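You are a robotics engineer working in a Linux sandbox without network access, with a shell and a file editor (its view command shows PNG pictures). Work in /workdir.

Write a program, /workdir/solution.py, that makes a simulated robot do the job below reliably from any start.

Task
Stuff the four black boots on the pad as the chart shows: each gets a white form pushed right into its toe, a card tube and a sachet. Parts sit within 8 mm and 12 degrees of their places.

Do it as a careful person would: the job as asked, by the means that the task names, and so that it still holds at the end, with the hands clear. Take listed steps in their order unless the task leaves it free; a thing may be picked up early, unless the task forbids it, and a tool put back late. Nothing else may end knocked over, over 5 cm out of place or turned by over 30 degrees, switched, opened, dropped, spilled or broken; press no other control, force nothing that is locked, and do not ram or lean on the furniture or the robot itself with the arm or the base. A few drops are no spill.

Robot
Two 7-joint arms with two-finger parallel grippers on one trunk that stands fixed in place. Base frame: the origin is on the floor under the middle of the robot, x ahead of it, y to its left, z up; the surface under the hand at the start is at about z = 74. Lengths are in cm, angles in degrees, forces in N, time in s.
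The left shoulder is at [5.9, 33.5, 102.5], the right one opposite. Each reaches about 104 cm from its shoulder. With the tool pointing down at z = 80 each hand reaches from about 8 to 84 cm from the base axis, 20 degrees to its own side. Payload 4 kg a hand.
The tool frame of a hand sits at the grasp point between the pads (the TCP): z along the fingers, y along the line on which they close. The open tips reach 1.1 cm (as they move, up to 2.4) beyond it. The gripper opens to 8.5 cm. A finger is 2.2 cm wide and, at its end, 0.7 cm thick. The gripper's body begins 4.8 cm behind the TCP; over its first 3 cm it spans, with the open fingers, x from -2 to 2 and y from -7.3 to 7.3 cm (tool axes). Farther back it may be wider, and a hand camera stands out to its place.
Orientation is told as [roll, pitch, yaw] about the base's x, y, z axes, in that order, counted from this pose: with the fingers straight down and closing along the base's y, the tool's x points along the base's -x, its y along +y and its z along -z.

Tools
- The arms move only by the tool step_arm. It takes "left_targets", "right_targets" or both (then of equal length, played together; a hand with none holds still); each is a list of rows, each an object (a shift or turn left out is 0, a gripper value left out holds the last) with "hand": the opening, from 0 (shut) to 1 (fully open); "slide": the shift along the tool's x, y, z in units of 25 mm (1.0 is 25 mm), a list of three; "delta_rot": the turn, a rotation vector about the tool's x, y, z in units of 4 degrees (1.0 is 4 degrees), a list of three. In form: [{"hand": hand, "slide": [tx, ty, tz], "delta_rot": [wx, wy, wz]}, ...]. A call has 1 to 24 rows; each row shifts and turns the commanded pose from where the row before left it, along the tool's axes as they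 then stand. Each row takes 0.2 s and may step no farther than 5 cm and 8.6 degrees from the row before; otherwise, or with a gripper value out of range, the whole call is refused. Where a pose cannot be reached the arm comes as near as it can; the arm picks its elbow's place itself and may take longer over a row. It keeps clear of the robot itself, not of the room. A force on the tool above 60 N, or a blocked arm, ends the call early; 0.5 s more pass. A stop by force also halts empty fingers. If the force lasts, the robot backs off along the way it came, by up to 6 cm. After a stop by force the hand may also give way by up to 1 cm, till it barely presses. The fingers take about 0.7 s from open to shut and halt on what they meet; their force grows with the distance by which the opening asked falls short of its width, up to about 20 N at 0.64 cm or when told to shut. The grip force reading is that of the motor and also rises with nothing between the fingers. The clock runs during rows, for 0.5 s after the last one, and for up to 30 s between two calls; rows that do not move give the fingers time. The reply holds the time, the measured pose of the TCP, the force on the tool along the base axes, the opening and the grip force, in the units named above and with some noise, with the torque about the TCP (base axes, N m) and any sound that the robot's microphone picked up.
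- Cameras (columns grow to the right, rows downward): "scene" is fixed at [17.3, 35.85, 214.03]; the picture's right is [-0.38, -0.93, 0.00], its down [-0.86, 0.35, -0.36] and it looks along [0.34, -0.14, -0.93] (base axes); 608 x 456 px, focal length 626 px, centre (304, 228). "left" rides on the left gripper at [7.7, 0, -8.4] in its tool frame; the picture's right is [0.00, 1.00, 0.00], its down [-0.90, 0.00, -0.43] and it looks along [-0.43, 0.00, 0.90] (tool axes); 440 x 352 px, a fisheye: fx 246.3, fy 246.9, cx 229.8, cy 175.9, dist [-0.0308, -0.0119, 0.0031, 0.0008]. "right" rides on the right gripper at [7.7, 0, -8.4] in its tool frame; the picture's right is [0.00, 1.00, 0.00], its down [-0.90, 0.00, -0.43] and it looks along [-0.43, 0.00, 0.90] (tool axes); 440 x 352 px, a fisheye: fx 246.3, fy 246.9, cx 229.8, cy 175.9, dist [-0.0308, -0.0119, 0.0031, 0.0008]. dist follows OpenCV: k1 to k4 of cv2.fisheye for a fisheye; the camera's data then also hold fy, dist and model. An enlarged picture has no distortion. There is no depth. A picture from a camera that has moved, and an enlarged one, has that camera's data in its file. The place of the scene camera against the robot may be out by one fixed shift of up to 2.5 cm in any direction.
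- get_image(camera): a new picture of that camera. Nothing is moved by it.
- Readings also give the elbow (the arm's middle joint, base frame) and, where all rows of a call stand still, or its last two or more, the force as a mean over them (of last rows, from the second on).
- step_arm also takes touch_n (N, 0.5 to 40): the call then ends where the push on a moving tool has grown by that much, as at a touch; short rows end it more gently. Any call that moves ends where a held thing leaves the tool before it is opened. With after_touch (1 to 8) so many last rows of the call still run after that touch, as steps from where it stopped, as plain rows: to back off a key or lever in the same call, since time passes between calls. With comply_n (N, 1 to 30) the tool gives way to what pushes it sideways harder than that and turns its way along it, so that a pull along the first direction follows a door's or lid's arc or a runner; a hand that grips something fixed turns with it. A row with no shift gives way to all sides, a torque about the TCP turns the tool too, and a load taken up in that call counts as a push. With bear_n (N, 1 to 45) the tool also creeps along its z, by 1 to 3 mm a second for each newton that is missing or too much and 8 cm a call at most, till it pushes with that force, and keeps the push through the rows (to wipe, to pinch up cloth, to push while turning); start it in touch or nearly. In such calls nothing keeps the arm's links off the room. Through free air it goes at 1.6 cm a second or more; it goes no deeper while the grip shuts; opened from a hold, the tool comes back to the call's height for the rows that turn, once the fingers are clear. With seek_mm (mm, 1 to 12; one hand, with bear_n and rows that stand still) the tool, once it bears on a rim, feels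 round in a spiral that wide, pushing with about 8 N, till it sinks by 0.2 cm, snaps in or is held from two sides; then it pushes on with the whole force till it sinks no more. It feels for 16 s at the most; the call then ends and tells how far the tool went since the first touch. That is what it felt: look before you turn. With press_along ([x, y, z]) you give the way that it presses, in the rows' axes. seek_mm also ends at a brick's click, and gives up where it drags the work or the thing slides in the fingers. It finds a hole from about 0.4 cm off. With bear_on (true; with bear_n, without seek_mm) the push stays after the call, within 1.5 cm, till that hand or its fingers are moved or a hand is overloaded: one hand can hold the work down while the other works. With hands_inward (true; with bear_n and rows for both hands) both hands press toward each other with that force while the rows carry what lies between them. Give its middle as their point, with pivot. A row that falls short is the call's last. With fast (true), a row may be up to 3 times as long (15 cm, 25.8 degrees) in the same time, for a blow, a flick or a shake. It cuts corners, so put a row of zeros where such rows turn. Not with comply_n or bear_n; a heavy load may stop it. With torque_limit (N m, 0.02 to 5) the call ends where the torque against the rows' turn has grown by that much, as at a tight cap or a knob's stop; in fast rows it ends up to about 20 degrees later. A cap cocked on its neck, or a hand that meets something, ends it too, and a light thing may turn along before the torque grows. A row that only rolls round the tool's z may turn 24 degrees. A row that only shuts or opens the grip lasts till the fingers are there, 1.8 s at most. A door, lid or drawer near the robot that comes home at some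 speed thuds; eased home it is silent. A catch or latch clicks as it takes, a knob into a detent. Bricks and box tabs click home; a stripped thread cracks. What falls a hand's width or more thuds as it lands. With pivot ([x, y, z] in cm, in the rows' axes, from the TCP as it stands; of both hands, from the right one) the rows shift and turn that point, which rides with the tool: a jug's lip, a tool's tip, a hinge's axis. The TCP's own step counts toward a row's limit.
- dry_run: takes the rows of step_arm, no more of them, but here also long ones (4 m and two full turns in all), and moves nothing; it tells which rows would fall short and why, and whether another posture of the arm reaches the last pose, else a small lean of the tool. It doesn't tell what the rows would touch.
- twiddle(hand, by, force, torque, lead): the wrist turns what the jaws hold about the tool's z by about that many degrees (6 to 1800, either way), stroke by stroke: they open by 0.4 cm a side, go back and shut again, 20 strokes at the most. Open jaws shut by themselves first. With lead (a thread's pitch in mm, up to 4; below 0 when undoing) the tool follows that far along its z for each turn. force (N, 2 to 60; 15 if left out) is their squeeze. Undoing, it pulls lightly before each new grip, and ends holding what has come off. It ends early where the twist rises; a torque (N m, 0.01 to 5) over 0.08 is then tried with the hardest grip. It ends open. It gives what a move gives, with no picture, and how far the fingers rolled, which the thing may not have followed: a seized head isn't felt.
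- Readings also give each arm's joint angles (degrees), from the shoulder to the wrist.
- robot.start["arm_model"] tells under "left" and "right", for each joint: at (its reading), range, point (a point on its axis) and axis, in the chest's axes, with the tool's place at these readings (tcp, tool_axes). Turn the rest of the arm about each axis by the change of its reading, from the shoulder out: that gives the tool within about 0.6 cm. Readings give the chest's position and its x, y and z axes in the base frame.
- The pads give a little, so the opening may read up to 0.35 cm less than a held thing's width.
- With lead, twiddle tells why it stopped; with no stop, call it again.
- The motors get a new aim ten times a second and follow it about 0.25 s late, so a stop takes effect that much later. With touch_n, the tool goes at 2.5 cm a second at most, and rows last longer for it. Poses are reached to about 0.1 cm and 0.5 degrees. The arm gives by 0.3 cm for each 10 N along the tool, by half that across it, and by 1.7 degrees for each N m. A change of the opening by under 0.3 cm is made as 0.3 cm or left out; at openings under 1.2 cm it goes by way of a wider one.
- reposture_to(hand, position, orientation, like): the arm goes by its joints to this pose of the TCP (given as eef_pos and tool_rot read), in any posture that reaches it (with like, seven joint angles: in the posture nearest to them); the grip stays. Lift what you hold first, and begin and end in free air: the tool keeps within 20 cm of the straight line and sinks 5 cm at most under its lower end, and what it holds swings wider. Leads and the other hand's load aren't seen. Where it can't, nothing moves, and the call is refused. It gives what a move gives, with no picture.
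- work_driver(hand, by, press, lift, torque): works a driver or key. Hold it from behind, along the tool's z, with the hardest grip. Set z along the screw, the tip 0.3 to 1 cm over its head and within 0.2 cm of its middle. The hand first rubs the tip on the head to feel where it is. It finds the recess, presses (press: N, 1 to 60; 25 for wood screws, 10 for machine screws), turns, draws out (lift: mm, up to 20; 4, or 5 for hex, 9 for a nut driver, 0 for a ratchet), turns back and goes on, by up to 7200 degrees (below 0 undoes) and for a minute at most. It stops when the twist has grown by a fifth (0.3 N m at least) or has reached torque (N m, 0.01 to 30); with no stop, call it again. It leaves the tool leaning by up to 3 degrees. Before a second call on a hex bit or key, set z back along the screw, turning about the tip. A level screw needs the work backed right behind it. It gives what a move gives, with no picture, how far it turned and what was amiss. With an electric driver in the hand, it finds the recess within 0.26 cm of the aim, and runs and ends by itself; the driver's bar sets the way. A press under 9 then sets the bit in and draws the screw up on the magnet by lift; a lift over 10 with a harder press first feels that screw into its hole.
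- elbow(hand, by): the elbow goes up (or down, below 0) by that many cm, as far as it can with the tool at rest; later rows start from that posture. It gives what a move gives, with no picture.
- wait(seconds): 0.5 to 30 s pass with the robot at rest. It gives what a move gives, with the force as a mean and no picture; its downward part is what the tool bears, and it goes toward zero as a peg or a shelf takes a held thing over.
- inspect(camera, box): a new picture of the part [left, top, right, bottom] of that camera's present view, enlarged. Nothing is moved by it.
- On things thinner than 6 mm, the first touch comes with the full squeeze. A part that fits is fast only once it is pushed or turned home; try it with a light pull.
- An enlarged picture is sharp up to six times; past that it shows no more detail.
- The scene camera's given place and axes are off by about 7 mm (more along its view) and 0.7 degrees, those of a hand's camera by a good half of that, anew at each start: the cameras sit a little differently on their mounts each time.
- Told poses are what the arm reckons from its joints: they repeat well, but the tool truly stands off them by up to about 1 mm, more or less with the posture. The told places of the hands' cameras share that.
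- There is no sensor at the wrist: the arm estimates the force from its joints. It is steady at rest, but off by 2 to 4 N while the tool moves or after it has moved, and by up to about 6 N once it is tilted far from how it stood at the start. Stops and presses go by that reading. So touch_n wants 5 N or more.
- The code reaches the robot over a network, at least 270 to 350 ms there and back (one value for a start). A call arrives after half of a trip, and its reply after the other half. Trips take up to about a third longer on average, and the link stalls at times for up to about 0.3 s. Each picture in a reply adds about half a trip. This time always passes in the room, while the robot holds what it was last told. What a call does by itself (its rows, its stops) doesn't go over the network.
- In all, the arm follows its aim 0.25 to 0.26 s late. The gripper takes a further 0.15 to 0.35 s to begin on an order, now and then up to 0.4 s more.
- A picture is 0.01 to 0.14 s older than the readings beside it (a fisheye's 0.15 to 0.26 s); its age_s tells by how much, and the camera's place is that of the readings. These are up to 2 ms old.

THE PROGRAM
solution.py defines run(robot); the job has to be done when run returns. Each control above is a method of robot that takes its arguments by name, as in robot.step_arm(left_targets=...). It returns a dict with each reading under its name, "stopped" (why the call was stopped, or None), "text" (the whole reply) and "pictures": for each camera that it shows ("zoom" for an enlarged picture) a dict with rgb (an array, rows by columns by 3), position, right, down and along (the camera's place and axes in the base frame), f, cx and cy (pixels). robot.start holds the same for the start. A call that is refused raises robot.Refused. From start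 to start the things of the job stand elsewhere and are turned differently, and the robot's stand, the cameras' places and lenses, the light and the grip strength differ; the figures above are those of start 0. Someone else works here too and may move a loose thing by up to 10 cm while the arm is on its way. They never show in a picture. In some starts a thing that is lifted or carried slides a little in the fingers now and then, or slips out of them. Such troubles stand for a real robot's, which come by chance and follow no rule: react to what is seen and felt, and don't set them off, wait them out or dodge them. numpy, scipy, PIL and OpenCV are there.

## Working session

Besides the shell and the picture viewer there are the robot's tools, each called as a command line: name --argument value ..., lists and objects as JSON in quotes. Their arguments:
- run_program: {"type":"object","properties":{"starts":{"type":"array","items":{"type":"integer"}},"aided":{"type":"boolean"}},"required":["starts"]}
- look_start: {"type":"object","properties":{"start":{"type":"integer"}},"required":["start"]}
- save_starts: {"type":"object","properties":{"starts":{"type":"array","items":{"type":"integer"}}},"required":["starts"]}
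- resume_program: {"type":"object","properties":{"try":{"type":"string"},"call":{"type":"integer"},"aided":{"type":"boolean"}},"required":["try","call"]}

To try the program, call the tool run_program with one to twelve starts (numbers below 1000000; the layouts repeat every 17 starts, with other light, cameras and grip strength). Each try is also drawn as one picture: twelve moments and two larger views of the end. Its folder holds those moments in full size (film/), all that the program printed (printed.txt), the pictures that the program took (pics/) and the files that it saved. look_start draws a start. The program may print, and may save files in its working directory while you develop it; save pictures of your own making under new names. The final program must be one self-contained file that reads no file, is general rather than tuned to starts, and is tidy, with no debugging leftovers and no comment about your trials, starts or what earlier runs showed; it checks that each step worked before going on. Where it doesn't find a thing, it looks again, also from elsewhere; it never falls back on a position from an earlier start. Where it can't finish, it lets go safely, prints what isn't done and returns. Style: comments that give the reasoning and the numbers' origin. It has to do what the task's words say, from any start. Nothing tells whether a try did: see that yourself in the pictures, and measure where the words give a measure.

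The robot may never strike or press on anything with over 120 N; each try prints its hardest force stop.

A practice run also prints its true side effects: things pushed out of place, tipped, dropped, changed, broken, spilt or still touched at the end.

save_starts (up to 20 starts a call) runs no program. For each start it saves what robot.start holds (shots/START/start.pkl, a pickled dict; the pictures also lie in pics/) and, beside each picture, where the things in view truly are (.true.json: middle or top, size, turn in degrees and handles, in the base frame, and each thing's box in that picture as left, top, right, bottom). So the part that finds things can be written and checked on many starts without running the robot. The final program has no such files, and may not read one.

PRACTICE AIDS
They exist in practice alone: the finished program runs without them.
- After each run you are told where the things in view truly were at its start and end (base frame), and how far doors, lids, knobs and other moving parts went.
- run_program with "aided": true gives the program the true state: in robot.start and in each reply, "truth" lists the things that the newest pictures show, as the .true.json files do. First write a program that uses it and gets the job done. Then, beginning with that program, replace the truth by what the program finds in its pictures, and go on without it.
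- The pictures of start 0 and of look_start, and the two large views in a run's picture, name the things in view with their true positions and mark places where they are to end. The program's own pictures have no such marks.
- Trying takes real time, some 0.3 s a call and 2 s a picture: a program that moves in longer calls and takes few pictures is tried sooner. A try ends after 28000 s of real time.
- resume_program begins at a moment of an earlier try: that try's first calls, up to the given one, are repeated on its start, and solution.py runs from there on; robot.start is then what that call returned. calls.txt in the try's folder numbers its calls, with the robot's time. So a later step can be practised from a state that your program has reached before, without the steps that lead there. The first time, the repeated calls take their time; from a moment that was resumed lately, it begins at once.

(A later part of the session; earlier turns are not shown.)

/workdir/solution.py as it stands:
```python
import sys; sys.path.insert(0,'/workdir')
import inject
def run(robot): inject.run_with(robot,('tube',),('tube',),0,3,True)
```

run_program --starts '[1,2,4,7,9,10,11,13,16,12]' --aided true

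```text
start 1: the program ran to its end; ended at 1264 s after 602 calls; force stops 0; side effects: none; picture: runs/067_start1/film.png
truly, at the start (base frame, cm): marked boot pad middle [53.9, 26.7, 74.2], turned -91.0 degrees; left black boot middle [54.0, 44.9, 84.2], turned -1.0 degrees; right black boot middle [53.9, 33.7, 84.2], turned -1.0 degrees; left black boot middle [53.7, 19.7, 84.2], turned -1.0 degrees; right black boot middle [53.6, 8.5, 84.2], turned -1.0 degrees; white shoe form middle [41.8, 58.9, 78.9], turned -2.0 degrees; card tube middle [49.7, -7.9, 82.0], turned -117.0 degrees; silica gel sachet middle [35.8, -7.7, 77.1], turned -92.0 degrees; white shoe form middle [41.2, 73.1, 78.9], turned -19.0 degrees; card tube middle [70.1, -25.4, 82.0], turned -46.0 degrees; silica gel sachet middle [35.5, -14.9, 77.1], turned -92.0 degrees; white shoe form middle [62.5, 58.8, 78.9], turned 1.0 degrees; card tube middle [72.5, -12.2, 82.0], turned 126.0 degrees; silica gel sachet middle [40.7, -7.9, 77.1], turned -92.0 degrees; white shoe form middle [64.9, 69.8, 78.9], turned 19.0 degrees; card tube middle [61.5, -8.0, 82.0], turned -68.0 degrees
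truly, at the end (base frame, cm): marked boot pad middle [53.9, 26.7, 74.2], turned -91.0 degrees; left black boot middle [54.0, 44.9, 84.2], turned -1.0 degrees; right black boot middle [53.9, 33.7, 84.2], turned -1.0 degrees; left black boot middle [53.7, 19.7, 84.2], turned -1.0 degrees; right black boot middle [53.6, 8.5, 84.2], turned -1.0 degrees; white shoe form middle [41.8, 58.9, 78.9], turned -2.0 degrees; card tube middle [47.0, -2.3, 81.9], turned -125.0 degrees; silica gel sachet middle [35.8, -7.7, 77.1], turned -92.0 degrees; white shoe form middle [41.2, 73.1, 78.9], turned -19.0 degrees; card tube middle [45.7, 33.8, 85.7], turned -46.0 degrees; silica gel sachet middle [35.5, -14.9, 77.1], turned -92.0 degrees; white shoe form middle [62.5, 58.8, 78.9], turned 1.0 degrees; card tube middle [45.9, 19.9, 85.7], turned 60.0 degrees; silica gel sachet middle [40.7, -7.9, 77.1], turned -92.0 degrees; white shoe form middle [64.9, 69.8, 78.9], turned 19.0 degrees; card tube middle [45.8, 45.1, 85.7], turned -99.0 degrees
[80] DROP tube [ -4. -35. 110.]
[80] Trouble: the tube slipped out.
[141] DROP tube [ 17. -35. 112.]
[141] Trouble: the tube slipped out.
[203] forced lay_out
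[203] LAY_OUT [array([ 25., -28.,  77.])]
[252] DROP tube [ -9. -27. 106.]
[252] Trouble: the tube slipped out.
[459] Trouble: no tube was found.
[592] Trouble: no tube was found.
[593] FAILED tube 4
cpu 105 calls 602 t 1263.1

start 2: the program ran to its end; ended at 1128 s after 550 calls; force stops 0; side effects: stuff tube on the floor; picture: runs/067_start2/film.png
truly, at the start (base frame, cm): marked boot pad middle [52.2, 16.2, 74.2], turned -94.0 degrees; left black boot middle [53.5, 34.3, 84.2], turned -4.0 degrees; right black boot middle [52.6, 23.2, 84.2], turned -4.0 degrees; left black boot middle [51.5, 9.2, 84.2], turned -4.0 degrees; right black boot middle [50.7, -2.0, 84.2], turned -4.0 degrees; white shoe form middle [40.5, 48.5, 78.9], turned -7.0 degrees; card tube middle [56.0, -20.3, 82.0], turned -129.0 degrees; silica gel sachet middle [42.3, -16.2, 77.1], turned -89.0 degrees; white shoe form middle [42.0, 58.7, 78.9], turned -5.0 degrees; card tube middle [53.7, -36.7, 82.0], turned -65.0 degrees; silica gel sachet middle [42.4, -23.3, 77.1], turned -89.0 degrees; white shoe form middle [62.5, 48.4, 78.9], turned -6.0 degrees; card tube middle [66.3, -17.5, 82.0], turned -128.0 degrees; silica gel sachet middle [47.3, -16.1, 77.1], turned -89.0 degrees; white shoe form middle [65.4, 62.1, 78.9], turned 16.0 degrees; card tube middle [62.8, -29.7, 82.0], turned 161.0 degrees
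truly, at the end (base frame, cm): marked boot pad middle [52.2, 16.2, 74.2], turned -94.0 degrees; left black boot middle [53.5, 34.3, 84.2], turned -4.0 degrees; right black boot middle [52.6, 23.2, 84.2], turned -4.0 degrees; left black boot middle [51.5, 9.2, 84.2], turned -4.0 degrees; right black boot middle [50.7, -2.0, 84.2], turned -4.0 degrees; white shoe form middle [40.5, 48.5, 78.9], turned -7.0 degrees; card tube middle [-2.6, 33.5, 2.7], turned -103.0 degrees; silica gel sachet middle [42.0, -16.2, 77.1], turned -89.0 degrees; white shoe form middle [42.0, 58.7, 78.9], turned -5.0 degrees; card tube middle [44.6, 23.7, 85.7], turned -47.0 degrees; silica gel sachet middle [42.4, -23.3, 77.1], turned -89.0 degrees; white shoe form middle [62.5, 48.4, 78.9], turned -6.0 degrees; card tube middle [45.4, 35.2, 85.7], turned -148.0 degrees; silica gel sachet middle [47.3, -16.0, 77.1], turned -89.0 degrees; white shoe form middle [65.4, 62.1, 78.9], turned 16.0 degrees; card tube middle [43.7, 9.8, 85.7], turned -79.0 degrees
[84] DROP tube [-13.  21. 113.]
[84] Trouble: the tube slipped out.
[142] DROP tube [  4. -28. 113.]
[142] Trouble: the tube slipped out.
[186] forced lay_out
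[186] LAY_OUT [array([  6., -44.,  77.])]
[235] DROP tube [ -9. -15. 111.]
[235] Trouble: the tube slipped out.
[427] Trouble: no tube was found.
[544] Trouble: no tube was found.
[545] FAILED tube 4
cpu 106 calls 550 t 1127.0

start 4: the program ran to its end; ended at 1152 s after 577 calls; force stops 0; side effects: none; picture: runs/067_start4/film.png
truly, at the start (base frame, cm): marked boot pad middle [48.4, 22.3, 74.2], turned -89.0 degrees; left black boot middle [48.1, 40.4, 84.2], turned 1.0 degrees; right black boot middle [48.3, 29.3, 84.2], turned 1.0 degrees; left black boot middle [48.4, 15.2, 84.2], turned 1.0 degrees; right black boot middle [48.6, 4.1, 84.2], turned 1.0 degrees; white shoe form middle [34.6, 53.0, 78.9], turned 3.0 degrees; card tube middle [51.8, -14.0, 82.0], turned -74.0 degrees; silica gel sachet middle [29.6, -11.7, 77.1], turned -78.0 degrees; white shoe form middle [36.8, 63.8, 78.9], turned -9.0 degrees; card tube middle [54.9, -26.0, 82.0], turned 41.0 degrees; silica gel sachet middle [31.0, -18.8, 77.1], turned -78.0 degrees; white shoe form middle [55.4, 53.1, 78.9], turned -2.0 degrees; card tube middle [60.2, -8.5, 82.0], turned 77.0 degrees; silica gel sachet middle [34.4, -10.7, 77.1], turned -78.0 degrees; white shoe form middle [67.6, 63.1, 78.9], turned -1.0 degrees; card tube middle [73.5, -14.4, 82.0], turned -43.0 degrees
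truly, at the end (base frame, cm): marked boot pad middle [48.4, 22.3, 74.2], turned -89.0 degrees; left black boot middle [48.1, 40.4, 84.2], turned 1.0 degrees; right black boot middle [48.3, 29.3, 84.2], turned 1.0 degrees; left black boot middle [48.4, 15.2, 84.2], turned 1.0 degrees; right black boot middle [48.6, 4.1, 84.2], turned 1.0 degrees; white shoe form middle [34.6, 53.0, 78.9], turned 3.0 degrees; card tube middle [40.0, 40.4, 85.7], turned -104.0 degrees; silica gel sachet middle [29.6, -11.7, 77.1], turned -78.0 degrees; white shoe form middle [36.8, 63.8, 78.9], turned -9.0 degrees; card tube middle [72.8, -45.4, 76.7], turned 108.0 degrees; silica gel sachet middle [31.0, -18.8, 77.1], turned -78.0 degrees; white shoe form middle [55.4, 53.1, 78.9], turned -2.0 degrees; card tube middle [40.3, 15.2, 85.7], turned 1.0 degrees; silica gel sachet middle [34.4, -10.7, 77.1], turned -78.0 degrees; white shoe form middle [67.6, 63.1, 78.9], turned -1.0 degrees; card tube middle [40.2, 29.1, 85.7], turned -13.0 degrees
[79] DROP tube [ 11. -31. 105.]
[79] Trouble: the tube slipped out.
[141] DROP tube [  6. -48. 102.]
[141] Trouble: the tube slipped out.
[187] forced lay_out
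[187] LAY_OUT [array([ 18., -40.,  77.])]
[230] DROP tube [-10. -18. 108.]
[230] Trouble: the tube slipped out.
[415] Trouble: no tube was found.
[566] Trouble: no tube was found.
[567] FAILED tube 4
cpu 101 calls 577 t 1151.1

start 7: the program ran to its end; ended at 1481 s after 692 calls; force stops 0; side effects: none; picture: runs/067_start7/film.png
truly, at the start (base frame, cm): marked boot pad middle [59.5, 17.1, 74.2], turned -90.0 degrees; left black boot middle [59.3, 35.3, 84.2], turned 0.0 degrees; right black boot middle [59.4, 24.1, 84.2], turned 0.0 degrees; left black boot middle [59.5, 10.1, 84.2], turned 0.0 degrees; right black boot middle [59.6, -1.1, 84.2], turned 0.0 degrees; white shoe form middle [51.3, 48.3, 78.9], turned 1.0 degrees; card tube middle [72.6, -15.3, 82.0], turned -163.0 degrees; silica gel sachet middle [48.0, -18.3, 77.1], turned -76.0 degrees; white shoe form middle [52.1, 58.5, 78.9], turned -7.0 degrees; card tube middle [63.0, -28.2, 82.0], turned -94.0 degrees; silica gel sachet middle [49.8, -25.2, 77.1], turned -76.0 degrees; white shoe form middle [71.7, 47.2, 78.9], turned 0.0 degrees; card tube middle [83.2, -11.9, 82.0], turned 82.0 degrees; silica gel sachet middle [52.8, -17.0, 77.1], turned -76.0 degrees; white shoe form middle [72.8, 61.0, 78.9], turned 6.0 degrees; card tube middle [82.4, -20.7, 82.0], turned -158.0 degrees
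truly, at the end (base frame, cm): marked boot pad middle [59.5, 17.1, 74.2], turned -90.0 degrees; left black boot middle [59.3, 35.3, 84.2], turned 0.0 degrees; right black boot middle [59.4, 24.1, 84.2], turned 0.0 degrees; left black boot middle [59.5, 10.1, 84.2], turned 0.0 degrees; right black boot middle [59.6, -1.1, 84.2], turned 0.0 degrees; white shoe form middle [51.1, 47.6, 78.9], turned 10.0 degrees; card tube middle [57.4, 55.5, 76.7], turned -87.0 degrees; silica gel sachet middle [47.6, -17.9, 77.1], turned -74.0 degrees; white shoe form middle [50.5, 61.6, 78.9], turned -1.0 degrees; card tube middle [51.4, 35.3, 85.7], turned -106.0 degrees; silica gel sachet middle [49.7, -24.8, 77.1], turned -74.0 degrees; white shoe form middle [71.0, 46.5, 79.5], turned -78.0 degrees; card tube middle [51.6, 10.0, 85.7], turned 60.0 degrees; silica gel sachet middle [52.4, -16.5, 77.1], turned -74.0 degrees; white shoe form middle [72.8, 61.0, 78.9], turned 6.0 degrees; card tube middle [51.4, 23.8, 85.7], turned -128.0 degrees
[81] DROP tube [-14.  21. 113.]
[81] Trouble: the tube slipped out.
[138] DROP tube [ 19. -27. 113.]
[138] Trouble: the tube slipped out.
[191] forced lay_out
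[191] LAY_OUT [array([ 29., -28.,  77.])]
[238] DROP tube [ -8. -17. 109.]
[238] Trouble: the tube slipped out.
[378] Trouble: the hand met something.
[408] Trouble: the hand met something.
[440] Trouble: the hand met something.
[472] Trouble: the hand met something.
[504] Trouble: the hand met something.
[536] Trouble: the hand met something.
[568] Trouble: the hand met something.
[600] Trouble: the hand met something.
[632] Trouble: the hand met something.
[664] Trouble: the hand met something.
[687] FAILED tube 4
cpu 128 calls 692 t 1480.8

start 9: the program ran to its end; ended at 1370 s after 677 calls; force stops 0; side effects: none; picture: runs/067_start9/film.png
truly, at the start (base frame, cm): marked boot pad middle [53.9, 21.8, 74.2], turned -87.0 degrees; left black boot middle [52.9, 39.9, 84.2], turned 3.0 degrees; right black boot middle [53.5, 28.8, 84.2], turned 3.0 degrees; left black boot middle [54.1, 14.8, 84.2], turned 3.0 degrees; right black boot middle [54.6, 3.6, 84.2], turned 3.0 degrees; white shoe form middle [46.7, 53.0, 78.9], turned -1.0 degrees; card tube middle [66.6, -11.9, 82.0], turned -79.0 degrees; silica gel sachet middle [42.0, -13.1, 77.1], turned -60.0 degrees; white shoe form middle [46.1, 67.1, 78.9], turned 2.0 degrees; card tube middle [63.4, -23.3, 82.0], turned 99.0 degrees; silica gel sachet middle [45.5, -19.3, 77.1], turned -60.0 degrees; white shoe form middle [68.4, 53.7, 78.9], turned 1.0 degrees; card tube middle [77.6, -4.5, 82.0], turned 178.0 degrees; silica gel sachet middle [46.3, -10.6, 77.1], turned -60.0 degrees; white shoe form middle [66.4, 68.1, 78.9], turned 24.0 degrees; card tube middle [81.2, -13.4, 82.0], turned -50.0 degrees
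truly, at the end (base frame, cm): marked boot pad middle [53.9, 21.8, 74.2], turned -87.0 degrees; left black boot middle [52.9, 39.9, 84.2], turned 3.0 degrees; right black boot middle [53.4, 28.8, 84.2], turned 2.0 degrees; left black boot middle [54.1, 14.8, 84.2], turned 3.0 degrees; right black boot middle [54.6, 3.6, 84.2], turned 3.0 degrees; white shoe form middle [46.7, 53.0, 78.9], turned -1.0 degrees; card tube middle [78.5, -0.9, 76.8], turned -99.0 degrees; silica gel sachet middle [42.0, -13.1, 77.1], turned -60.0 degrees; white shoe form middle [46.1, 67.1, 78.9], turned 2.0 degrees; card tube middle [42.6, 22.3, 82.2], turned -90.0 degrees; silica gel sachet middle [45.5, -19.3, 77.1], turned -60.0 degrees; white shoe form middle [68.4, 53.7, 78.9], turned 1.0 degrees; card tube middle [44.9, 39.9, 85.7], turned 165.0 degrees; silica gel sachet middle [46.3, -10.6, 77.1], turned -60.0 degrees; white shoe form middle [66.4, 68.1, 78.9], turned 24.0 degrees; card tube middle [45.5, 28.4, 85.7], turned 13.0 degrees
[80] DROP tube [ -1.  -7. 113.]
[80] Trouble: the tube slipped out.
[134] DROP tube [ -6.  -8. 113.]
[134] Trouble: the tube slipped out.
[291] Trouble: no tube was found.
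[416] Trouble: no tube was found.
[541] Trouble: no tube was found.
[542] FAILED tube 3
[666] Trouble: no tube was found.
[667] FAILED tube 4
cpu 117 calls 677 t 1369.1

start 10: the program ran to its end; ended at 2106 s after 992 calls; force stops 0; side effects: none; picture: runs/067_start10/film.png
truly, at the start (base frame, cm): marked boot pad middle [47.2, 26.5, 74.2], turned -90.0 degrees; left black boot middle [47.1, 44.7, 84.2], turned 0.0 degrees; right black boot middle [47.1, 33.5, 84.2], turned 0.0 degrees; left black boot middle [47.1, 19.5, 84.2], turned 0.0 degrees; right black boot middle [47.1, 8.3, 84.2], turned 0.0 degrees; white shoe form middle [36.6, 58.4, 78.9], turned 1.0 degrees; card tube middle [48.9, -6.9, 82.0], turned 105.0 degrees; silica gel sachet middle [35.0, -9.9, 77.1], turned -100.0 degrees; white shoe form middle [37.5, 69.4, 78.9], turned 4.0 degrees; card tube middle [46.7, -27.0, 82.0], turned 95.0 degrees; silica gel sachet middle [33.8, -17.0, 77.1], turned -100.0 degrees; white shoe form middle [57.8, 58.8, 78.9], turned -3.0 degrees; card tube middle [66.5, -4.1, 82.0], turned 151.0 degrees; silica gel sachet middle [39.9, -10.8, 77.1], turned -100.0 degrees; white shoe form middle [57.0, 70.0, 78.9], turned -18.0 degrees; card tube middle [56.9, -16.2, 82.0], turned 41.0 degrees
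truly, at the end (base frame, cm): marked boot pad middle [47.2, 26.5, 74.2], turned -90.0 degrees; left black boot middle [47.1, 44.7, 84.2], turned 0.0 degrees; right black boot middle [46.7, 33.4, 84.2], turned 0.0 degrees; left black boot middle [47.1, 19.5, 84.2], turned 0.0 degrees; right black boot middle [47.1, 8.4, 84.2], turned 0.0 degrees; white shoe form middle [36.6, 58.4, 78.9], turned 1.0 degrees; card tube middle [38.9, 44.8, 85.7], turned 104.0 degrees; silica gel sachet middle [35.8, -10.4, 77.1], turned -101.0 degrees; white shoe form middle [37.5, 69.4, 78.9], turned 4.0 degrees; card tube middle [39.1, 8.4, 85.7], turned -165.0 degrees; silica gel sachet middle [34.4, -17.2, 77.1], turned -101.0 degrees; white shoe form middle [57.8, 58.8, 78.9], turned -3.0 degrees; card tube middle [41.2, 32.4, 93.8], turned 11.0 degrees; silica gel sachet middle [41.0, -11.1, 77.1], turned -101.0 degrees; white shoe form middle [57.0, 70.0, 78.9], turned -18.0 degrees; card tube middle [46.2, -18.9, 79.5], turned -97.0 degrees
[80] DROP tube [  2. -33. 102.]
[80] Trouble: the tube slipped out.
[141] DROP tube [-13.  10. 113.]
[141] Trouble: the tube slipped out.
[176] Trouble: the arm was stopped.
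[223] Trouble: the arm was stopped.
[269] Trouble: the arm was stopped.
[308] Trouble: the hand met something.
[313] forced lay_out
[313] LAY_OUT [array([ -1., -53.,  77.]), array([ 13., -39.,  77.])]
[362] Trouble: the hand met something.
[393] DROP tube [ -5. -28. 111.]
[393] Trouble: the tube slipped out.
[432] Trouble: the arm was stopped.
[482] Trouble: the arm was stopped.
[533] Trouble: the arm was stopped.
[605] Trouble: the hand met something.
[638] Trouble: the arm was stopped.
[825] Trouble: no tube was found.
[826] FAILED tube 2
[981] Trouble: no tube was found.
[982] FAILED tube 3
cpu 163 calls 992 t 2105.5

start 11: the program ran to its end; ended at 797 s after 372 calls; force stops 0; side effects: none; picture: runs/067_start11/film.png
truly, at the start (base frame, cm): marked boot pad middle [55.0, 16.5, 74.2], turned -90.0 degrees; left black boot middle [54.9, 34.7, 84.2], turned 0.0 degrees; right black boot middle [54.9, 23.6, 84.2], turned 0.0 degrees; left black boot middle [54.9, 9.5, 84.2], turned 0.0 degrees; right black boot middle [54.9, -1.6, 84.2], turned 0.0 degrees; white shoe form middle [42.1, 48.4, 78.9], turned -3.0 degrees; card tube middle [54.2, -19.6, 82.0], turned -83.0 degrees; silica gel sachet middle [40.5, -16.7, 77.1], turned -101.0 degrees; white shoe form middle [41.5, 59.6, 78.9], turned -7.0 degrees; card tube middle [63.0, -21.1, 82.0], turned -173.0 degrees; silica gel sachet middle [39.1, -23.8, 77.1], turned -101.0 degrees; white shoe form middle [62.5, 47.0, 78.9], turned -4.0 degrees; card tube middle [62.8, -12.4, 82.0], turned -137.0 degrees; silica gel sachet middle [45.4, -17.7, 77.1], turned -101.0 degrees; white shoe form middle [62.7, 58.4, 78.9], turned -5.0 degrees; card tube middle [62.2, -36.2,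 82.0], turned -24.0 degrees
truly, at the end (base frame, cm): marked boot pad middle [55.0, 16.5, 74.2], turned -90.0 degrees; left black boot middle [54.9, 34.7, 84.2], turned 0.0 degrees; right black boot middle [54.9, 23.6, 84.2], turned 0.0 degrees; left black boot middle [54.9, 9.5, 84.2], turned 0.0 degrees; right black boot middle [54.9, -1.6, 84.2], turned 0.0 degrees; white shoe form middle [42.1, 48.4, 78.9], turned -3.0 degrees; card tube middle [46.8, 34.9, 85.7], turned -113.0 degrees; silica gel sachet middle [40.4, -16.8, 77.1], turned -101.0 degrees; white shoe form middle [41.5, 59.6, 78.9], turned -7.0 degrees; card tube middle [46.9, -1.7, 85.7], turned -149.0 degrees; silica gel sachet middle [39.0, -23.8, 77.1], turned -101.0 degrees; white shoe form middle [62.5, 47.0, 78.9], turned -4.0 degrees; card tube middle [47.0, 9.6, 85.7], turned -45.0 degrees; silica gel sachet middle [45.1, -17.7, 77.1], turned -101.0 degrees; white shoe form middle [62.7, 58.4, 78.9], turned -5.0 degrees; card tube middle [46.8, 23.5, 85.7], turned 7.0 degrees
[82] DROP tube [  2. -14. 113.]
[82] Trouble: the tube slipped out.
[142] DROP tube [  2. -24. 113.]
[142] Trouble: the tube slipped out.
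[188] forced lay_out
[188] LAY_OUT [array([ 16., -34.,  77.]), array([ 10., -27.,  77.])]
[236] DROP tube [ -9. -21. 109.]
[236] Trouble: the tube slipped out.
[259] Trouble: the tube is not where it was.
[290] Trouble: the tube is not where it was.
cpu 92 calls 372 t 796.1

start 13: the program ran to its end; ended at 1349 s after 677 calls; force stops 0; side effects: stuff tube on the floor; picture: runs/067_start13/film.png
truly, at the start (base frame, cm): marked boot pad middle [62.7, 20.4, 74.2], turned -96.0 degrees; left black boot middle [64.3, 38.5, 84.2], turned -6.0 degrees; right black boot middle [63.3, 27.4, 84.2], turned -6.0 degrees; left black boot middle [61.9, 13.4, 84.2], turned -6.0 degrees; right black boot middle [60.9, 2.3, 84.2], turned -6.0 degrees; white shoe form middle [50.9, 52.6, 78.9], turned 2.0 degrees; card tube middle [64.7, -13.0, 82.0], turned 173.0 degrees; silica gel sachet middle [48.4, -13.1, 77.1], turned -85.0 degrees; white shoe form middle [50.4, 61.8, 78.9], turned -2.0 degrees; card tube middle [61.6, -32.4, 82.0], turned -7.0 degrees; silica gel sachet middle [49.0, -20.3, 77.1], turned -85.0 degrees; white shoe form middle [71.7, 53.3, 78.9], turned -8.0 degrees; card tube middle [83.6, -12.7, 82.0], turned -150.0 degrees; silica gel sachet middle [53.4, -12.7, 77.1], turned -85.0 degrees; white shoe form middle [68.9, 68.4, 78.9], turned 33.0 degrees; card tube middle [78.8, -26.7, 82.0], turned 1.0 degrees
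truly, at the end (base frame, cm): marked boot pad middle [62.7, 20.3, 74.2], turned -95.0 degrees; left black boot middle [64.4, 38.5, 84.2], turned -5.0 degrees; right black boot middle [63.3, 27.3, 84.2], turned -5.0 degrees; left black boot middle [62.0, 13.3, 84.2], turned -5.0 degrees; right black boot middle [60.9, 2.3, 84.2], turned -5.0 degrees; white shoe form middle [50.9, 52.6, 78.9], turned 2.0 degrees; card tube middle [56.5, 39.2, 85.7], turned -145.0 degrees; silica gel sachet middle [48.4, -13.1, 77.1], turned -85.0 degrees; white shoe form middle [50.4, 61.8, 78.9], turned -2.0 degrees; card tube middle [28.2, 38.1, 2.7], turned -44.0 degrees; silica gel sachet middle [49.0, -20.3, 77.1], turned -85.0 degrees; white shoe form middle [71.7, 53.3, 78.9], turned -8.0 degrees; card tube middle [55.0, 27.9, 85.7], turned -155.0 degrees; silica gel sachet middle [53.4, -12.7, 77.1], turned -85.0 degrees; white shoe form middle [68.9, 68.4, 78.9], turned 33.0 degrees; card tube middle [55.7, 15.7, 93.7], turned -174.0 degrees
[81] DROP tube [  3. -26. 113.]
[81] Trouble: the tube slipped out.
[139] DROP tube [-14.  10. 113.]
[139] Trouble: the tube slipped out.
[198] DROP tube [-13. -10. 113.]
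[198] Trouble: the tube slipped out.
[332] Trouble: no tube was found.
[445] Trouble: no tube was found.
[558] Trouble: no tube was found.
[559] FAILED tube 3
[671] Trouble: no tube was found.
[672] FAILED tube 4
cpu 114 calls 677 t 1348.8

start 16: the program ran to its end; ended at 1545 s after 737 calls; force stops 0; side effects: none; picture: runs/067_start16/film.png
truly, at the start (base frame, cm): marked boot pad middle [64.7, 21.0, 74.2], turned -90.0 degrees; left black boot middle [64.6, 39.2, 84.2], turned 0.0 degrees; right black boot middle [64.6, 28.0, 84.2], turned 0.0 degrees; left black boot middle [64.6, 14.0, 84.2], turned 0.0 degrees; right black boot middle [64.6, 2.8, 84.2], turned 0.0 degrees; white shoe form middle [51.0, 51.2, 78.9], turned 1.0 degrees; card tube middle [65.9, -13.8, 82.0], turned -68.0 degrees; silica gel sachet middle [49.3, -11.7, 77.1], turned -85.0 degrees; white shoe form middle [50.9, 65.6, 78.9], turned -4.0 degrees; card tube middle [60.5, -30.2, 82.0], turned 170.0 degrees; silica gel sachet middle [49.9, -18.8, 77.1], turned -85.0 degrees; white shoe form middle [74.1, 52.2, 78.9], turned -7.0 degrees; card tube middle [78.8, -11.0, 82.0], turned 14.0 degrees; silica gel sachet middle [54.2, -11.2, 77.1], turned -85.0 degrees; white shoe form middle [68.8, 63.2, 78.9], turned 1.0 degrees; card tube middle [87.8, -24.0, 82.0], turned 34.0 degrees
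truly, at the end (base frame, cm): marked boot pad middle [64.7, 21.0, 74.2], turned -90.0 degrees; left black boot middle [64.6, 39.2, 84.2], turned 0.0 degrees; right black boot middle [64.6, 28.0, 84.2], turned 0.0 degrees; left black boot middle [64.6, 14.0, 84.2], turned 0.0 degrees; right black boot middle [64.6, 2.8, 84.2], turned 0.0 degrees; white shoe form middle [51.0, 51.2, 78.9], turned 1.0 degrees; card tube middle [67.9, -5.3, 81.5], turned -162.0 degrees; silica gel sachet middle [49.3, -11.7, 77.1], turned -85.0 degrees; white shoe form middle [50.9, 65.6, 78.9], turned -4.0 degrees; card tube middle [78.1, -2.6, 77.1], turned 112.0 degrees; silica gel sachet middle [49.9, -18.8, 77.1], turned -85.0 degrees; white shoe form middle [74.1, 52.2, 78.9], turned -7.0 degrees; card tube middle [56.4, 39.3, 85.7], turned -16.0 degrees; silica gel sachet middle [54.2, -11.2, 77.1], turned -85.0 degrees; white shoe form middle [68.8, 63.2, 78.9], turned 1.0 degrees; card tube middle [56.5, 27.9, 85.7], turned 64.0 degrees
[80] DROP tube [ -3. -31. 113.]
[80] Trouble: the tube slipped out.
[139] DROP tube [-10. -13. 113.]
[139] Trouble: the tube slipped out.
[202] forced lay_out
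[202] LAY_OUT [array([  9., -28.,  77.])]
[206] Trouble: the tube is not where it was.
[251] DROP tube [ -5. -22. 105.]
[251] Trouble: the tube slipped out.
[380] Trouble: no tube was found.
[497] Trouble: no tube was found.
[614] Trouble: no tube was found.
[615] FAILED tube 3
[731] Trouble: no tube was found.
[732] FAILED tube 4
cpu 127 calls 737 t 1544.3

start 12: the program ran to its end; ended at 1055 s after 522 calls; force stops 0; side effects: none; picture: runs/067_start12/film.png
truly, at the start (base frame, cm): marked boot pad middle [46.1, 12.3, 74.2], turned -90.0 degrees; left black boot middle [46.0, 30.5, 84.2], turned 0.0 degrees; right black boot middle [46.0, 19.3, 84.2], turned 0.0 degrees; left black boot middle [46.0, 5.3, 84.2], turned 0.0 degrees; right black boot middle [46.1, -5.9, 84.2], turned 0.0 degrees; white shoe form middle [37.4, 42.6, 78.9], turned 1.0 degrees; card tube middle [58.8, -21.5, 82.0], turned -115.0 degrees; silica gel sachet middle [35.0, -19.7, 77.1], turned -99.0 degrees; white shoe form middle [35.8, 54.9, 78.9], turned -16.0 degrees; card tube middle [48.9, -27.8, 82.0], turned -29.0 degrees; silica gel sachet middle [33.8, -26.8, 77.1], turned -99.0 degrees; white shoe form middle [55.4, 43.0, 78.9], turned 3.0 degrees; card tube middle [74.2, -15.1, 82.0], turned 80.0 degrees; silica gel sachet middle [39.9, -20.5, 77.1], turned -99.0 degrees; white shoe form middle [60.1, 55.6, 78.9], turned -8.0 degrees; card tube middle [55.2, -37.5, 82.0], turned -30.0 degrees
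truly, at the end (base frame, cm): marked boot pad middle [46.1, 12.3, 74.2], turned -90.0 degrees; left black boot middle [46.0, 30.5, 84.2], turned 0.0 degrees; right black boot middle [46.0, 19.3, 84.2], turned 0.0 degrees; left black boot middle [46.0, 5.3, 84.2], turned 0.0 degrees; right black boot middle [46.1, -5.9, 84.2], turned 0.0 degrees; white shoe form middle [37.4, 42.6, 78.9], turned 1.0 degrees; card tube middle [54.1, -45.5, 76.8], turned -85.0 degrees; silica gel sachet middle [35.0, -19.7, 77.1], turned -99.0 degrees; white shoe form middle [35.8, 54.9, 78.9], turned -16.0 degrees; card tube middle [38.0, 19.0, 85.7], turned 1.0 degrees; silica gel sachet middle [33.8, -26.8, 77.1], turned -99.0 degrees; white shoe form middle [55.4, 43.0, 78.9], turned 3.0 degrees; card tube middle [38.0, 30.4, 85.7], turned 109.0 degrees; silica gel sachet middle [39.9, -20.5, 77.1], turned -99.0 degrees; white shoe form middle [60.1, 55.6, 78.9], turned -8.0 degrees; card tube middle [37.8, 5.3, 85.7], turned -29.0 degrees
[82] DROP tube [ 13. -34. 102.]
[82] Trouble: the tube slipped out.
[140] DROP tube [ 13. -34. 107.]
[140] Trouble: the tube slipped out.
[192] DROP tube [  9. -50. 113.]
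[192] Trouble: the tube slipped out.
[234] forced lay_out
[234] LAY_OUT [array([ 23., -39.,  77.])]
[244] Trouble: the tube slipped out.
[387] Trouble: no tube was found.
[516] Trouble: no tube was found.
[517] FAILED tube 4
cpu 107 calls 522 t 1054.6
```

```bash
cd /workdir && ls && ls src && wc -l src/*.py final.py fallback4.py && cat build.sh
```

```text
__pycache__
aided.py
ba.py
build.sh
cands.pkl
cases.pkl
charts.pkl
cl.npz
dev.py
drops.py
ds.py
ed1.py
ed2.py
edlib.py
exp1.py
exp2.py
exp3.py
fallback1.py
fallback2.py
fallback3.py
fallback4.py
final.py
final44.py
final_064.py
flat.pkl
formS.npy
formfit.py
formfit2.py
formfit3.py
formfit4.py
formp.npy
formset.pkl
geo.py
grid.py
hyp.npy
inject.py
lay.py
lg.sh
lib.py
lying.npy
mkforms.py
mont.py
moved.py
pics
plan1.py
plan2.py
plan3.py
plan4.py
ps.py
racks.pkl
reach.py
rec.py
rect.py
rect2.py
ribs.npy
rumset.pkl
runs
scan.pkl
scan.py
sdf.npy
shapefit.py
shots
sift.pkl
solution.py
src
src_old17
src_old27
src_old30
src_old36
src_old44
src_old45
src_old51
src_old55
src_old64
start0
steep.pkl
stub.py
stub_moved.py
t.py
t1.py
t10.py
t11.py
t12.py
t13.py
t14.py
t15.py
t16.py
t17.py
t18.py
t19.py
t2.py
t20.py
t21.py
t22.py
t23.py
t24.py
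t25.py
t26.py
t27.py
t28.py
t29.py
t3.py
t30.py
t31.py
t32.py
t33.py
t34.py
t35.py
t36.py
t37.py
t38.py
t39.py
t4.py
t40.py
t41.py
t42.py
t43.py
t44.py
t45.py
t46.py
t47.py
t48.py
t49.py
t5.py
t50.py
t51.py
t52.py
t53.py
t54.py
t55.py
t56.py
t57.py
t58.py
t59.py
t6.py
t60.py
t61.py
t62.py
t63.py
t64.py
t65.py
t66.py
t67.py
t68.py
t69.py
t7.py
t70.py
t71.py
t72.py
t73.py
t74.py
t75.py
t76.py
t77.py
t78.py
t79.py
t8.py
t80.py
t9.py
tabfit.py
v
vis.py
zooms.pkl
zs.py
a_a_doc.py
a_base.py
b_arm.py
d_view.py
e_shapes.py
f_things.py
g_grips.py
h_job.py
     8 src/a_a_doc.py
   129 src/a_base.py
   225 src/b_arm.py
   331 src/d_view.py
   140 src/e_shapes.py
   259 src/f_things.py
    51 src/g_grips.py
   610 src/h_job.py
  1753 final.py
  1709 fallback4.py
  5215 total
#!/bin/sh
cd /workdir; cat src/[a-z]_*.py > final.py
```

```bash
cd /workdir && ./build.sh && cp final.py solution.py && sed -n 1,370p final.py
```

```text
"""Stuff four boots: a form into each toe, a card tube on each heel, a sachet down each tube.

Everything is found in the hand cameras' pictures, by fitting the things' outlines to the edges there. Each step
looks, acts on what it sees and looks again, until the look shows that it is done; so a slip, a miss or a thing
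that has been moved only costs another round. Units: cm, degrees, N.

From the top down: poses, the hand's outline, an arm, pictures, the things' shapes, the things, grips, the job.
"""
import contextlib
import copy
import itertools
from typing import NamedTuple

import cv2
import numpy as np
from scipy.interpolate import PchipInterpolator
from scipy.ndimage import gaussian_filter, map_coordinates
from scipy.optimize import least_squares
from scipy.spatial.transform import Rotation

TABLE = 74.0  # the height of its top, as told
X, Y, Z = np.eye(3)
YAWS = sorted(range(-165, 181, 15), key=abs)  # the least turn comes first and so wins a tie


class Trouble(Exception):
    """A step did not work out."""


class Lost(Trouble):
    """A step cannot be done, so trying again is of no use."""


def require(condition, complaint):
    if not condition:
        raise Trouble(complaint)


def first(choice):
    return choice[0]


# ---------------------------------------------------------------- poses (4 x 4, cm)

def pose(R=np.eye(3), p=(0, 0, 0)):
    M = np.eye(4)
    M[:3, :3], M[:3, 3] = R, p
    return M


def shift(x=0.0, y=0.0, z=0.0):
    return pose(p=(x, y, z))


def spin(rotvec):
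    """A turn by a rotation vector in degrees."""
    return pose(Rotation.from_rotvec(rotvec, degrees=True).as_matrix())


def flat(x, y, z, yaw):
    return shift(x, y, z) @ spin(yaw * Z)


def up(height, M):
    return shift(z=height) @ M


def turn_of(M):
    return Rotation.from_matrix(M[:3, :3]).as_rotvec(degrees=True)


def heading(M):
    return np.degrees(np.arctan2(M[1, 0], M[0, 0]))


def inv(M):
    return np.linalg.inv(M)


def put(M, points):
    """Points given in the frame M, in the frame that M is given in."""
    return np.asarray(points, float) @ M[:3, :3].T + M[:3, 3]


def norm(v):
    return np.linalg.norm(v, axis=-1)


def unit(v):
    return v / (norm(v)[..., None] + 1e-12)


def dot(a, b):
    return (a * b).sum(-1)


def cos(deg):
    return np.cos(np.radians(deg))


def sin(deg):
    return np.sin(np.radians(deg))


def acos(c):
    return np.degrees(np.arccos(np.clip(c, -1, 1)))


def axes_along(z, y):
    """Axes with this z, and a y as near to the given one as can be."""
    y = unit(y - dot(y, z) * z)
    return np.c_[np.cross(y, z), y, z]


def blend(A, B, s):
    """The pose at the fraction s of the way from A to B."""
    M = A @ spin(s * turn_of(inv(A) @ B))
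    M[:3, 3] = (1 - s) * A[:3, 3] + s * B[:3, 3]
    return M


def subdivide(poses, step, angle):
    """The poses after the first, with more between them so that no stride exceeds step and angle."""
    out = []
    for A, B in zip(poses, poses[1:]):
        D = inv(A) @ B
        n = max(1, int(np.ceil(max(norm(D[:3, 3]) / step, norm(turn_of(D)) / angle))))
        out += [blend(A, B, (i + 1) / n) for i in range(n)]
    return out


DOWN = spin(180 * Y)  # the tool at roll = pitch = yaw = 0; its camera is then on the robot's side


def pointing(azimuth, tilt):
    """The tool tilted from straight down toward the azimuth, the camera on its upper side."""
    return spin(azimuth * Z) @ spin(-tilt * Y) @ spin(180 * Z) @ DOWN


# ---------------------------------------------------------------- the hand and the room

OPEN = 8.5  # the widest gap, as told
CLEAR = 96.5  # carrying height of the lowest point: the boots' pull tabs end at 94.1


def tip_reach(gap):
    """How far the fingertips stand beyond the TCP: they swing on 5.7 cm links, 2.4 cm when shut."""
    return 2.4 - 5.68 + np.sqrt(5.7 ** 2 - (gap / 2 - 0.61) ** 2)


def hand_points(gap):
    """Points on the hand's outline in the tool frame, measured in pictures of the gripper."""
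    g, r = gap / 2, tip_reach(gap)
    knee = 6.35 + 0.22 * g
    finger = [(1.1, g + 0.65, r), (1.1, g + 1.3, r - 1.1), (1.1, g + 1.3, r - 3.7), (1.95, g + 2.9, r - 4.7),
              (1.4, knee, -6.6), (2.0, 4.2, -8.5), (3.0, 3.0, -14)]
    lines = [finger, [(1.1, g, r), (1.1, g, r - 3.7), (2.0, 1.0, -4.8), (2.0, 0, -4.8)]]
    points = [np.linspace(a, b, 5) * (sx, sy, 1) for line in lines for a, b in zip(line, line[1:])
              for sx in (-1, 1) for sy in (-1, 1)]
    points.append(list(itertools.product((-5.7, 4.5, 7, 9.7), (-2, 0, 2), (-7, -9.5, -12))))  # camera and its mount
    points.append([(5 * cos(a), 5 * sin(a), z) for a in range(0, 360, 45) for z in range(-36, -14, 3)])  # wrist
    return np.vstack(points)


def clearance(poses, points, columns, wall):
    """Least distance of points that ride on the poses from the table, the wall and columns (x, y, radius, top)."""
    P = np.vstack([put(M, points) for M in poses])
    least = min(P[:, 2].min() - TABLE, wall - P[:, 0].max())
    P = P[P[:, 2] < 104]  # the tallest column is the chart, up to 101
    if len(P):
        C = columns[((columns[:, :2] > P[:, :2].min(0) - 8) & (columns[:, :2] < P[:, :2].max(0) + 8)).all(1)]
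        aside = np.hypot(P[:, None, 0] - C[:, 0], P[:, None, 1] - C[:, 1]) - C[:, 2]
        least = np.maximum(aside, P[:, None, 2] - C[:, 3]).min(initial=least)
    return least


# ---------------------------------------------------------------- an arm

UPPER, FORE, WRIST = 42.1, 31.45, 31.0  # link lengths, from the arm model


class Arm:
    """An arm with its hand and camera: moves to poses in the base frame, and ways there that it can follow."""

    def __init__(self, robot, side):
        self.robot, self.side = robot, side
        joint = np.array(robot.start["arm_model"][side]["point"]) + robot.start["chest position"]
        self.shoulder = np.r_[joint[0, :2], joint[1, 2]]
        self.note(robot.start)
        self.aim = self.pose  # rows count from the commanded pose, so it is tracked here
        self.outward = 1 if side == "left" else -1
        self.calibration = ()
        self.load = self.view = None

    def note(self, reply):
        place, angles, self.gap, self.elbow, self.joints = (
            reply[f"{self.side}_{name}"] for name in ("eef_pos", "tool_rot", "finger_gap", "elbow", "joint angles"))
        self.pose = pose(Rotation.from_euler("xyz", angles, degrees=True).as_matrix(), place) @ DOWN
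        self.stopped = reply["stopped"]

    def as_view(self, picture):
        # The camera's place is reckoned from the tool's, since it is the tool that has to meet what is seen.
        return View({**picture, "position": put(self.pose, CAMERA[:3, 3])}, self.gap, *self.calibration)

    def look(self):
        self.view = self.as_view(self.robot.get_image(camera=self.side)["pictures"][self.side])
        return self.view

    def zoom(self, point):
        """The last view again, enlarged 5.5 times round a point."""
        u, v = self.view.project(point).round().astype(int).tolist()
        reply = self.robot.inspect(camera=self.side, box=[u - 40, v - 32, u + 40, v + 32])
        return self.as_view(reply["pictures"]["zoom"])

    def slack(self, poses, roll=True):
        """Degrees to spare at the tightest joint for each pose, with the elbow swung up to 45 degrees aside."""
        M = np.asarray(poses)[..., None, :, :]
        t = M[..., :3, 2]
        v = M[..., :3, 3] - WRIST * t - self.shoulder
        d, e = norm(v), unit(v)
        lift = acos((UPPER ** 2 + d ** 2 - FORE ** 2) / (2 * UPPER * d))[..., None]
        above = unit(Z - e * e[..., 2:])
        swing = np.arange(-45, 46, 15)[:, None]
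        upper = cos(lift) * e + sin(lift) * (cos(swing) * above + sin(swing) * np.cross(e, above))
        fore = unit(v - UPPER * upper)
        bend = acos((d ** 2 - UPPER ** 2 - FORE ** 2) / (2 * UPPER * FORE))
        # Joint 4 ends at 145 and loses its grip on the distance near 0, joint 6 ends at 117, joint 7 at 175.
        spare = np.minimum(np.minimum(bend - 20, 141 - bend), 113 - acos(dot(fore, t)))
        spare = np.where(d > UPPER + FORE, -20 - d + UPPER + FORE, spare)
        if roll:
            hinge = unit(np.cross(fore, t))
            hinge *= np.where(dot(hinge, np.cross(upper, fore)) < 0, -1, 1)[..., None]
            spare = np.minimum(spare, 168 - acos(-dot(hinge, M[..., :3, 1])))
        return (spare - 0.1 * abs(swing[:, 0])).max(-1)

    def rows(self, poses):
        """The steps from pose to pose, in the rows' units of 2.5 cm and 4 degrees."""
        steps = [inv(A) @ B for A, B in zip([self.aim] + poses, poses)]
        return [{"slide": list(D[:3, 3] / 2.5), "delta_rot": list(turn_of(D) / 4)} for D in steps]

    def move(self, *goals, step=4.0, angle=7.5, gap=None, **options):
        """Go through the goals in straight lines; False if the move was stopped."""
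        poses = subdivide([self.aim, *goals], step, angle)
        for i in range(0, len(poses), 24):  # a call takes 24 rows
            part = poses[i:i + 24]
            rows = self.rows(part)
            if gap is not None:
                rows[0]["hand"] = min(1.0, gap / OPEN)
            self.note(self.robot.step_arm(**{f"{self.side}_targets": rows}, **options))
            short = norm(self.pose[:3, 3] - part[-1][:3, 3]) > 1.5  # more than the arm gives under 40 N
            if self.stopped or short:
                self.aim = self.pose
                return False
            self.aim = blend(part[-1], self.pose, 0.3)  # bleeds off any error in the tracked aim
        return True

    def grip(self, gap):
        self.note(self.robot.step_arm(**{f"{self.side}_targets": [{"hand": min(1.0, gap / OPEN)}]}))

    def let_go(self, gap=None):
        self.grip(gap or self.load.grip.release)
        self.load = None

    def would_reach(self, poses):
        keep = np.unique(np.linspace(0, len(poses) - 1, 24).round().astype(int))
        try:
            reply = self.robot.dry_run(**{f"{self.side}_targets": self.rows([poses[i] for i in keep])})
        except self.robot.Refused:
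            return False
        return "fall short" not in reply["text"]

    def within_reach(self, M, spare=0):
        """The pose, slid toward or away from the shoulder by as little as brings it within reach."""
        out = unit((M[:3, 3] - WRIST * M[:3, 2] - self.shoulder) * (1, 1, 0))
        tries = np.repeat(M[None], 61, 0)
        tries[:, :3, 3] += np.array(sorted(range(-40, 21), key=abs))[:, None] * out
        return tries[np.argmax(self.slack(tries, roll=False) >= spare)]

    def route(self, A, B, body, extra_turn=0):
        """Two legs: up from A till the body is above everything and across; then down to B."""
        def raised(M):
            return up(max(0, CLEAR - put(M, body)[:, 2].min()), M)

        axis = np.cross(A[:3, 2], B[:3, 2])
        swing = unit(axis) * np.degrees(np.arctan2(norm(axis), A[:3, 2] @ B[:3, 2]))
        twist = turn_of(inv(spin(swing) @ A) @ B)[2]
        twist -= extra_turn * np.sign(twist)
        a, b = raised(A)[:3, 3], raised(B)[:3, 3]
        n = int(max(norm(b - a) / 4, np.hypot(norm(swing), twist) / 7.5)) + 2
        across = [raised(pose((spin(s * swing) @ A @ spin(s * twist * Z))[:3, :3], a + s * (b - a)))
                  for s in np.linspace(0, 1, n)]
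        # The pose at the top comes twice: the arm follows a row late and would otherwise cut that corner.
        over = [self.within_reach(M) for M in subdivide([A, across[0]], 3, 7.5) + across]
        down = [self.within_reach(M) for M in subdivide([across[-1], B], 3, 7.5)[:-1]]
        return (over, down + [B]) if down else (over + [B],)

    @property
    def turned_over(self):
        """Whether the wrist is twisted half round and bent backward. It then soon runs into its limits."""
        return abs(self.joints[4]) > 90 and self.joints[5] < -15

    def unwind(self, goal):
        """Go by the joints to high above the goal, into a posture with the shoulder and the wrist unwound."""
        def high(M):
            return self.within_reach(up(max(0, 117 - M[2, 3]), M))  # it may sink by 5 and swing a load of 16

        self.move(high(self.aim))
        if self.turned_over:
            # reposture_to may refuse the way out of that, so rows turn the wrist's three joints back. The tool
            # swings out ahead in this, so the wrist is first drawn in, away from the wall.
            self.move(shift(*((38, self.shoulder[1]) - put(self.aim, -WRIST * Z)[:2])) @ self.aim)
            twist, bend, roll = np.multiply(self.joints[4:], (self.outward, 1, self.outward))
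            wrist = shift(*put(self.aim, -WRIST * Z))
            fore = unit(wrist[:3, 3] - self.elbow)
            hinge = unit(np.cross(self.aim[:3, 2], fore))
            if self.turned_over and wrist[0, 3] < 42:
                self.move(*[high(wrist @ spin(-s * twist * fore) @ spin(s * (60 - bend) * hinge) @ inv(wrist)
                                 @ self.aim @ spin(-s * roll * Z)) for s in np.linspace(0, 1, 24)])
        M = high(goal)
        angles = Rotation.from_matrix((M @ inv(DOWN))[:3, :3]).as_euler("xyz", degrees=True)
        x, y, _ = M[:3, 3] - self.shoulder
        like = [-self.outward * np.degrees(np.arctan2(y, x)), 20, 0, 60, 0, 100, 0]  # the elbow up, toward the tool
        with contextlib.suppress(self.robot.Refused):
            self.note(self.robot.reposture_to(hand=self.side, position=list(M[:3, 3]), orientation=list(angles),
                                              like=like))
        self.aim = self.pose

    def finds_way(self, goal, gap=None, then=()):
        """A way over the top of everything to a posture from which the poses in then are in reach too, or None."""
        body = hand_points(self.gap if gap is None else gap)
        if self.load:
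            body = np.vstack([body, put(self.load.in_hand, self.load.hull)])
        ahead = shift(42, self.shoulder[1]) @ pointing(0, 0)  # the upper arm is upright there, so it unwinds freely
        # A shoulder that has swung over the top goes on toward joint 1's end, where reposture_to finds no way out.
        wound_up = self.turned_over or abs(self.joints[0]) > 100 and self.joints[1] < -30
        for start in (ahead, goal) if wound_up and not self.load else (None, ahead, goal):
            if start is not None:
                self.unwind(start)
            for extra_turn in (0, 360):
                way = self.route(self.aim, goal, body, extra_turn)
                if self.would_reach(sum(way, []) + subdivide([goal, *then], 3, 7.5)):
                    return way

    def follow(self, way, gap=None):
        for leg in way:
            if not self.move(*leg, step=4.6, angle=8.2, gap=gap):  # a row may be 5 cm and 8.6 degrees long
                return False
            if self.elbow[0] > 20 and self.elbow[2] < 116:  # over the table: it must not come down to the chart's top
                self.note(self.robot.elbow(hand=self.side, by=20))
        return True

    def travel(self, goal, gap=None, then=()):
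        """Go to the goal over the top of everything; False if the move was stopped."""
        way = self.finds_way(goal, gap, then)
        require(way, f"the {self.side} arm finds no way to {goal[:3, 3].round()}")
        return self.follow(way, gap)

    def park(self):
        """Out to its own side, elbow and all."""
        rest = shift(42, 66 * self.outward, 117) @ pointing(40 * self.outward, 10)
        self.travel(rest, None if self.load else OPEN)
        self.unwind(rest)


# ---------------------------------------------------------------- pictures

CAMERA = shift(7.7, 0, -8.4) @ spin(-25.56 * Y) @ spin(90 * Z)  # the hand camera in the tool frame, as told
PINHOLE = (1 / 3, 2 / 15, 17 / 315, 62 / 2835)  # an enlarged picture as a fisheye: the tangent's series
```

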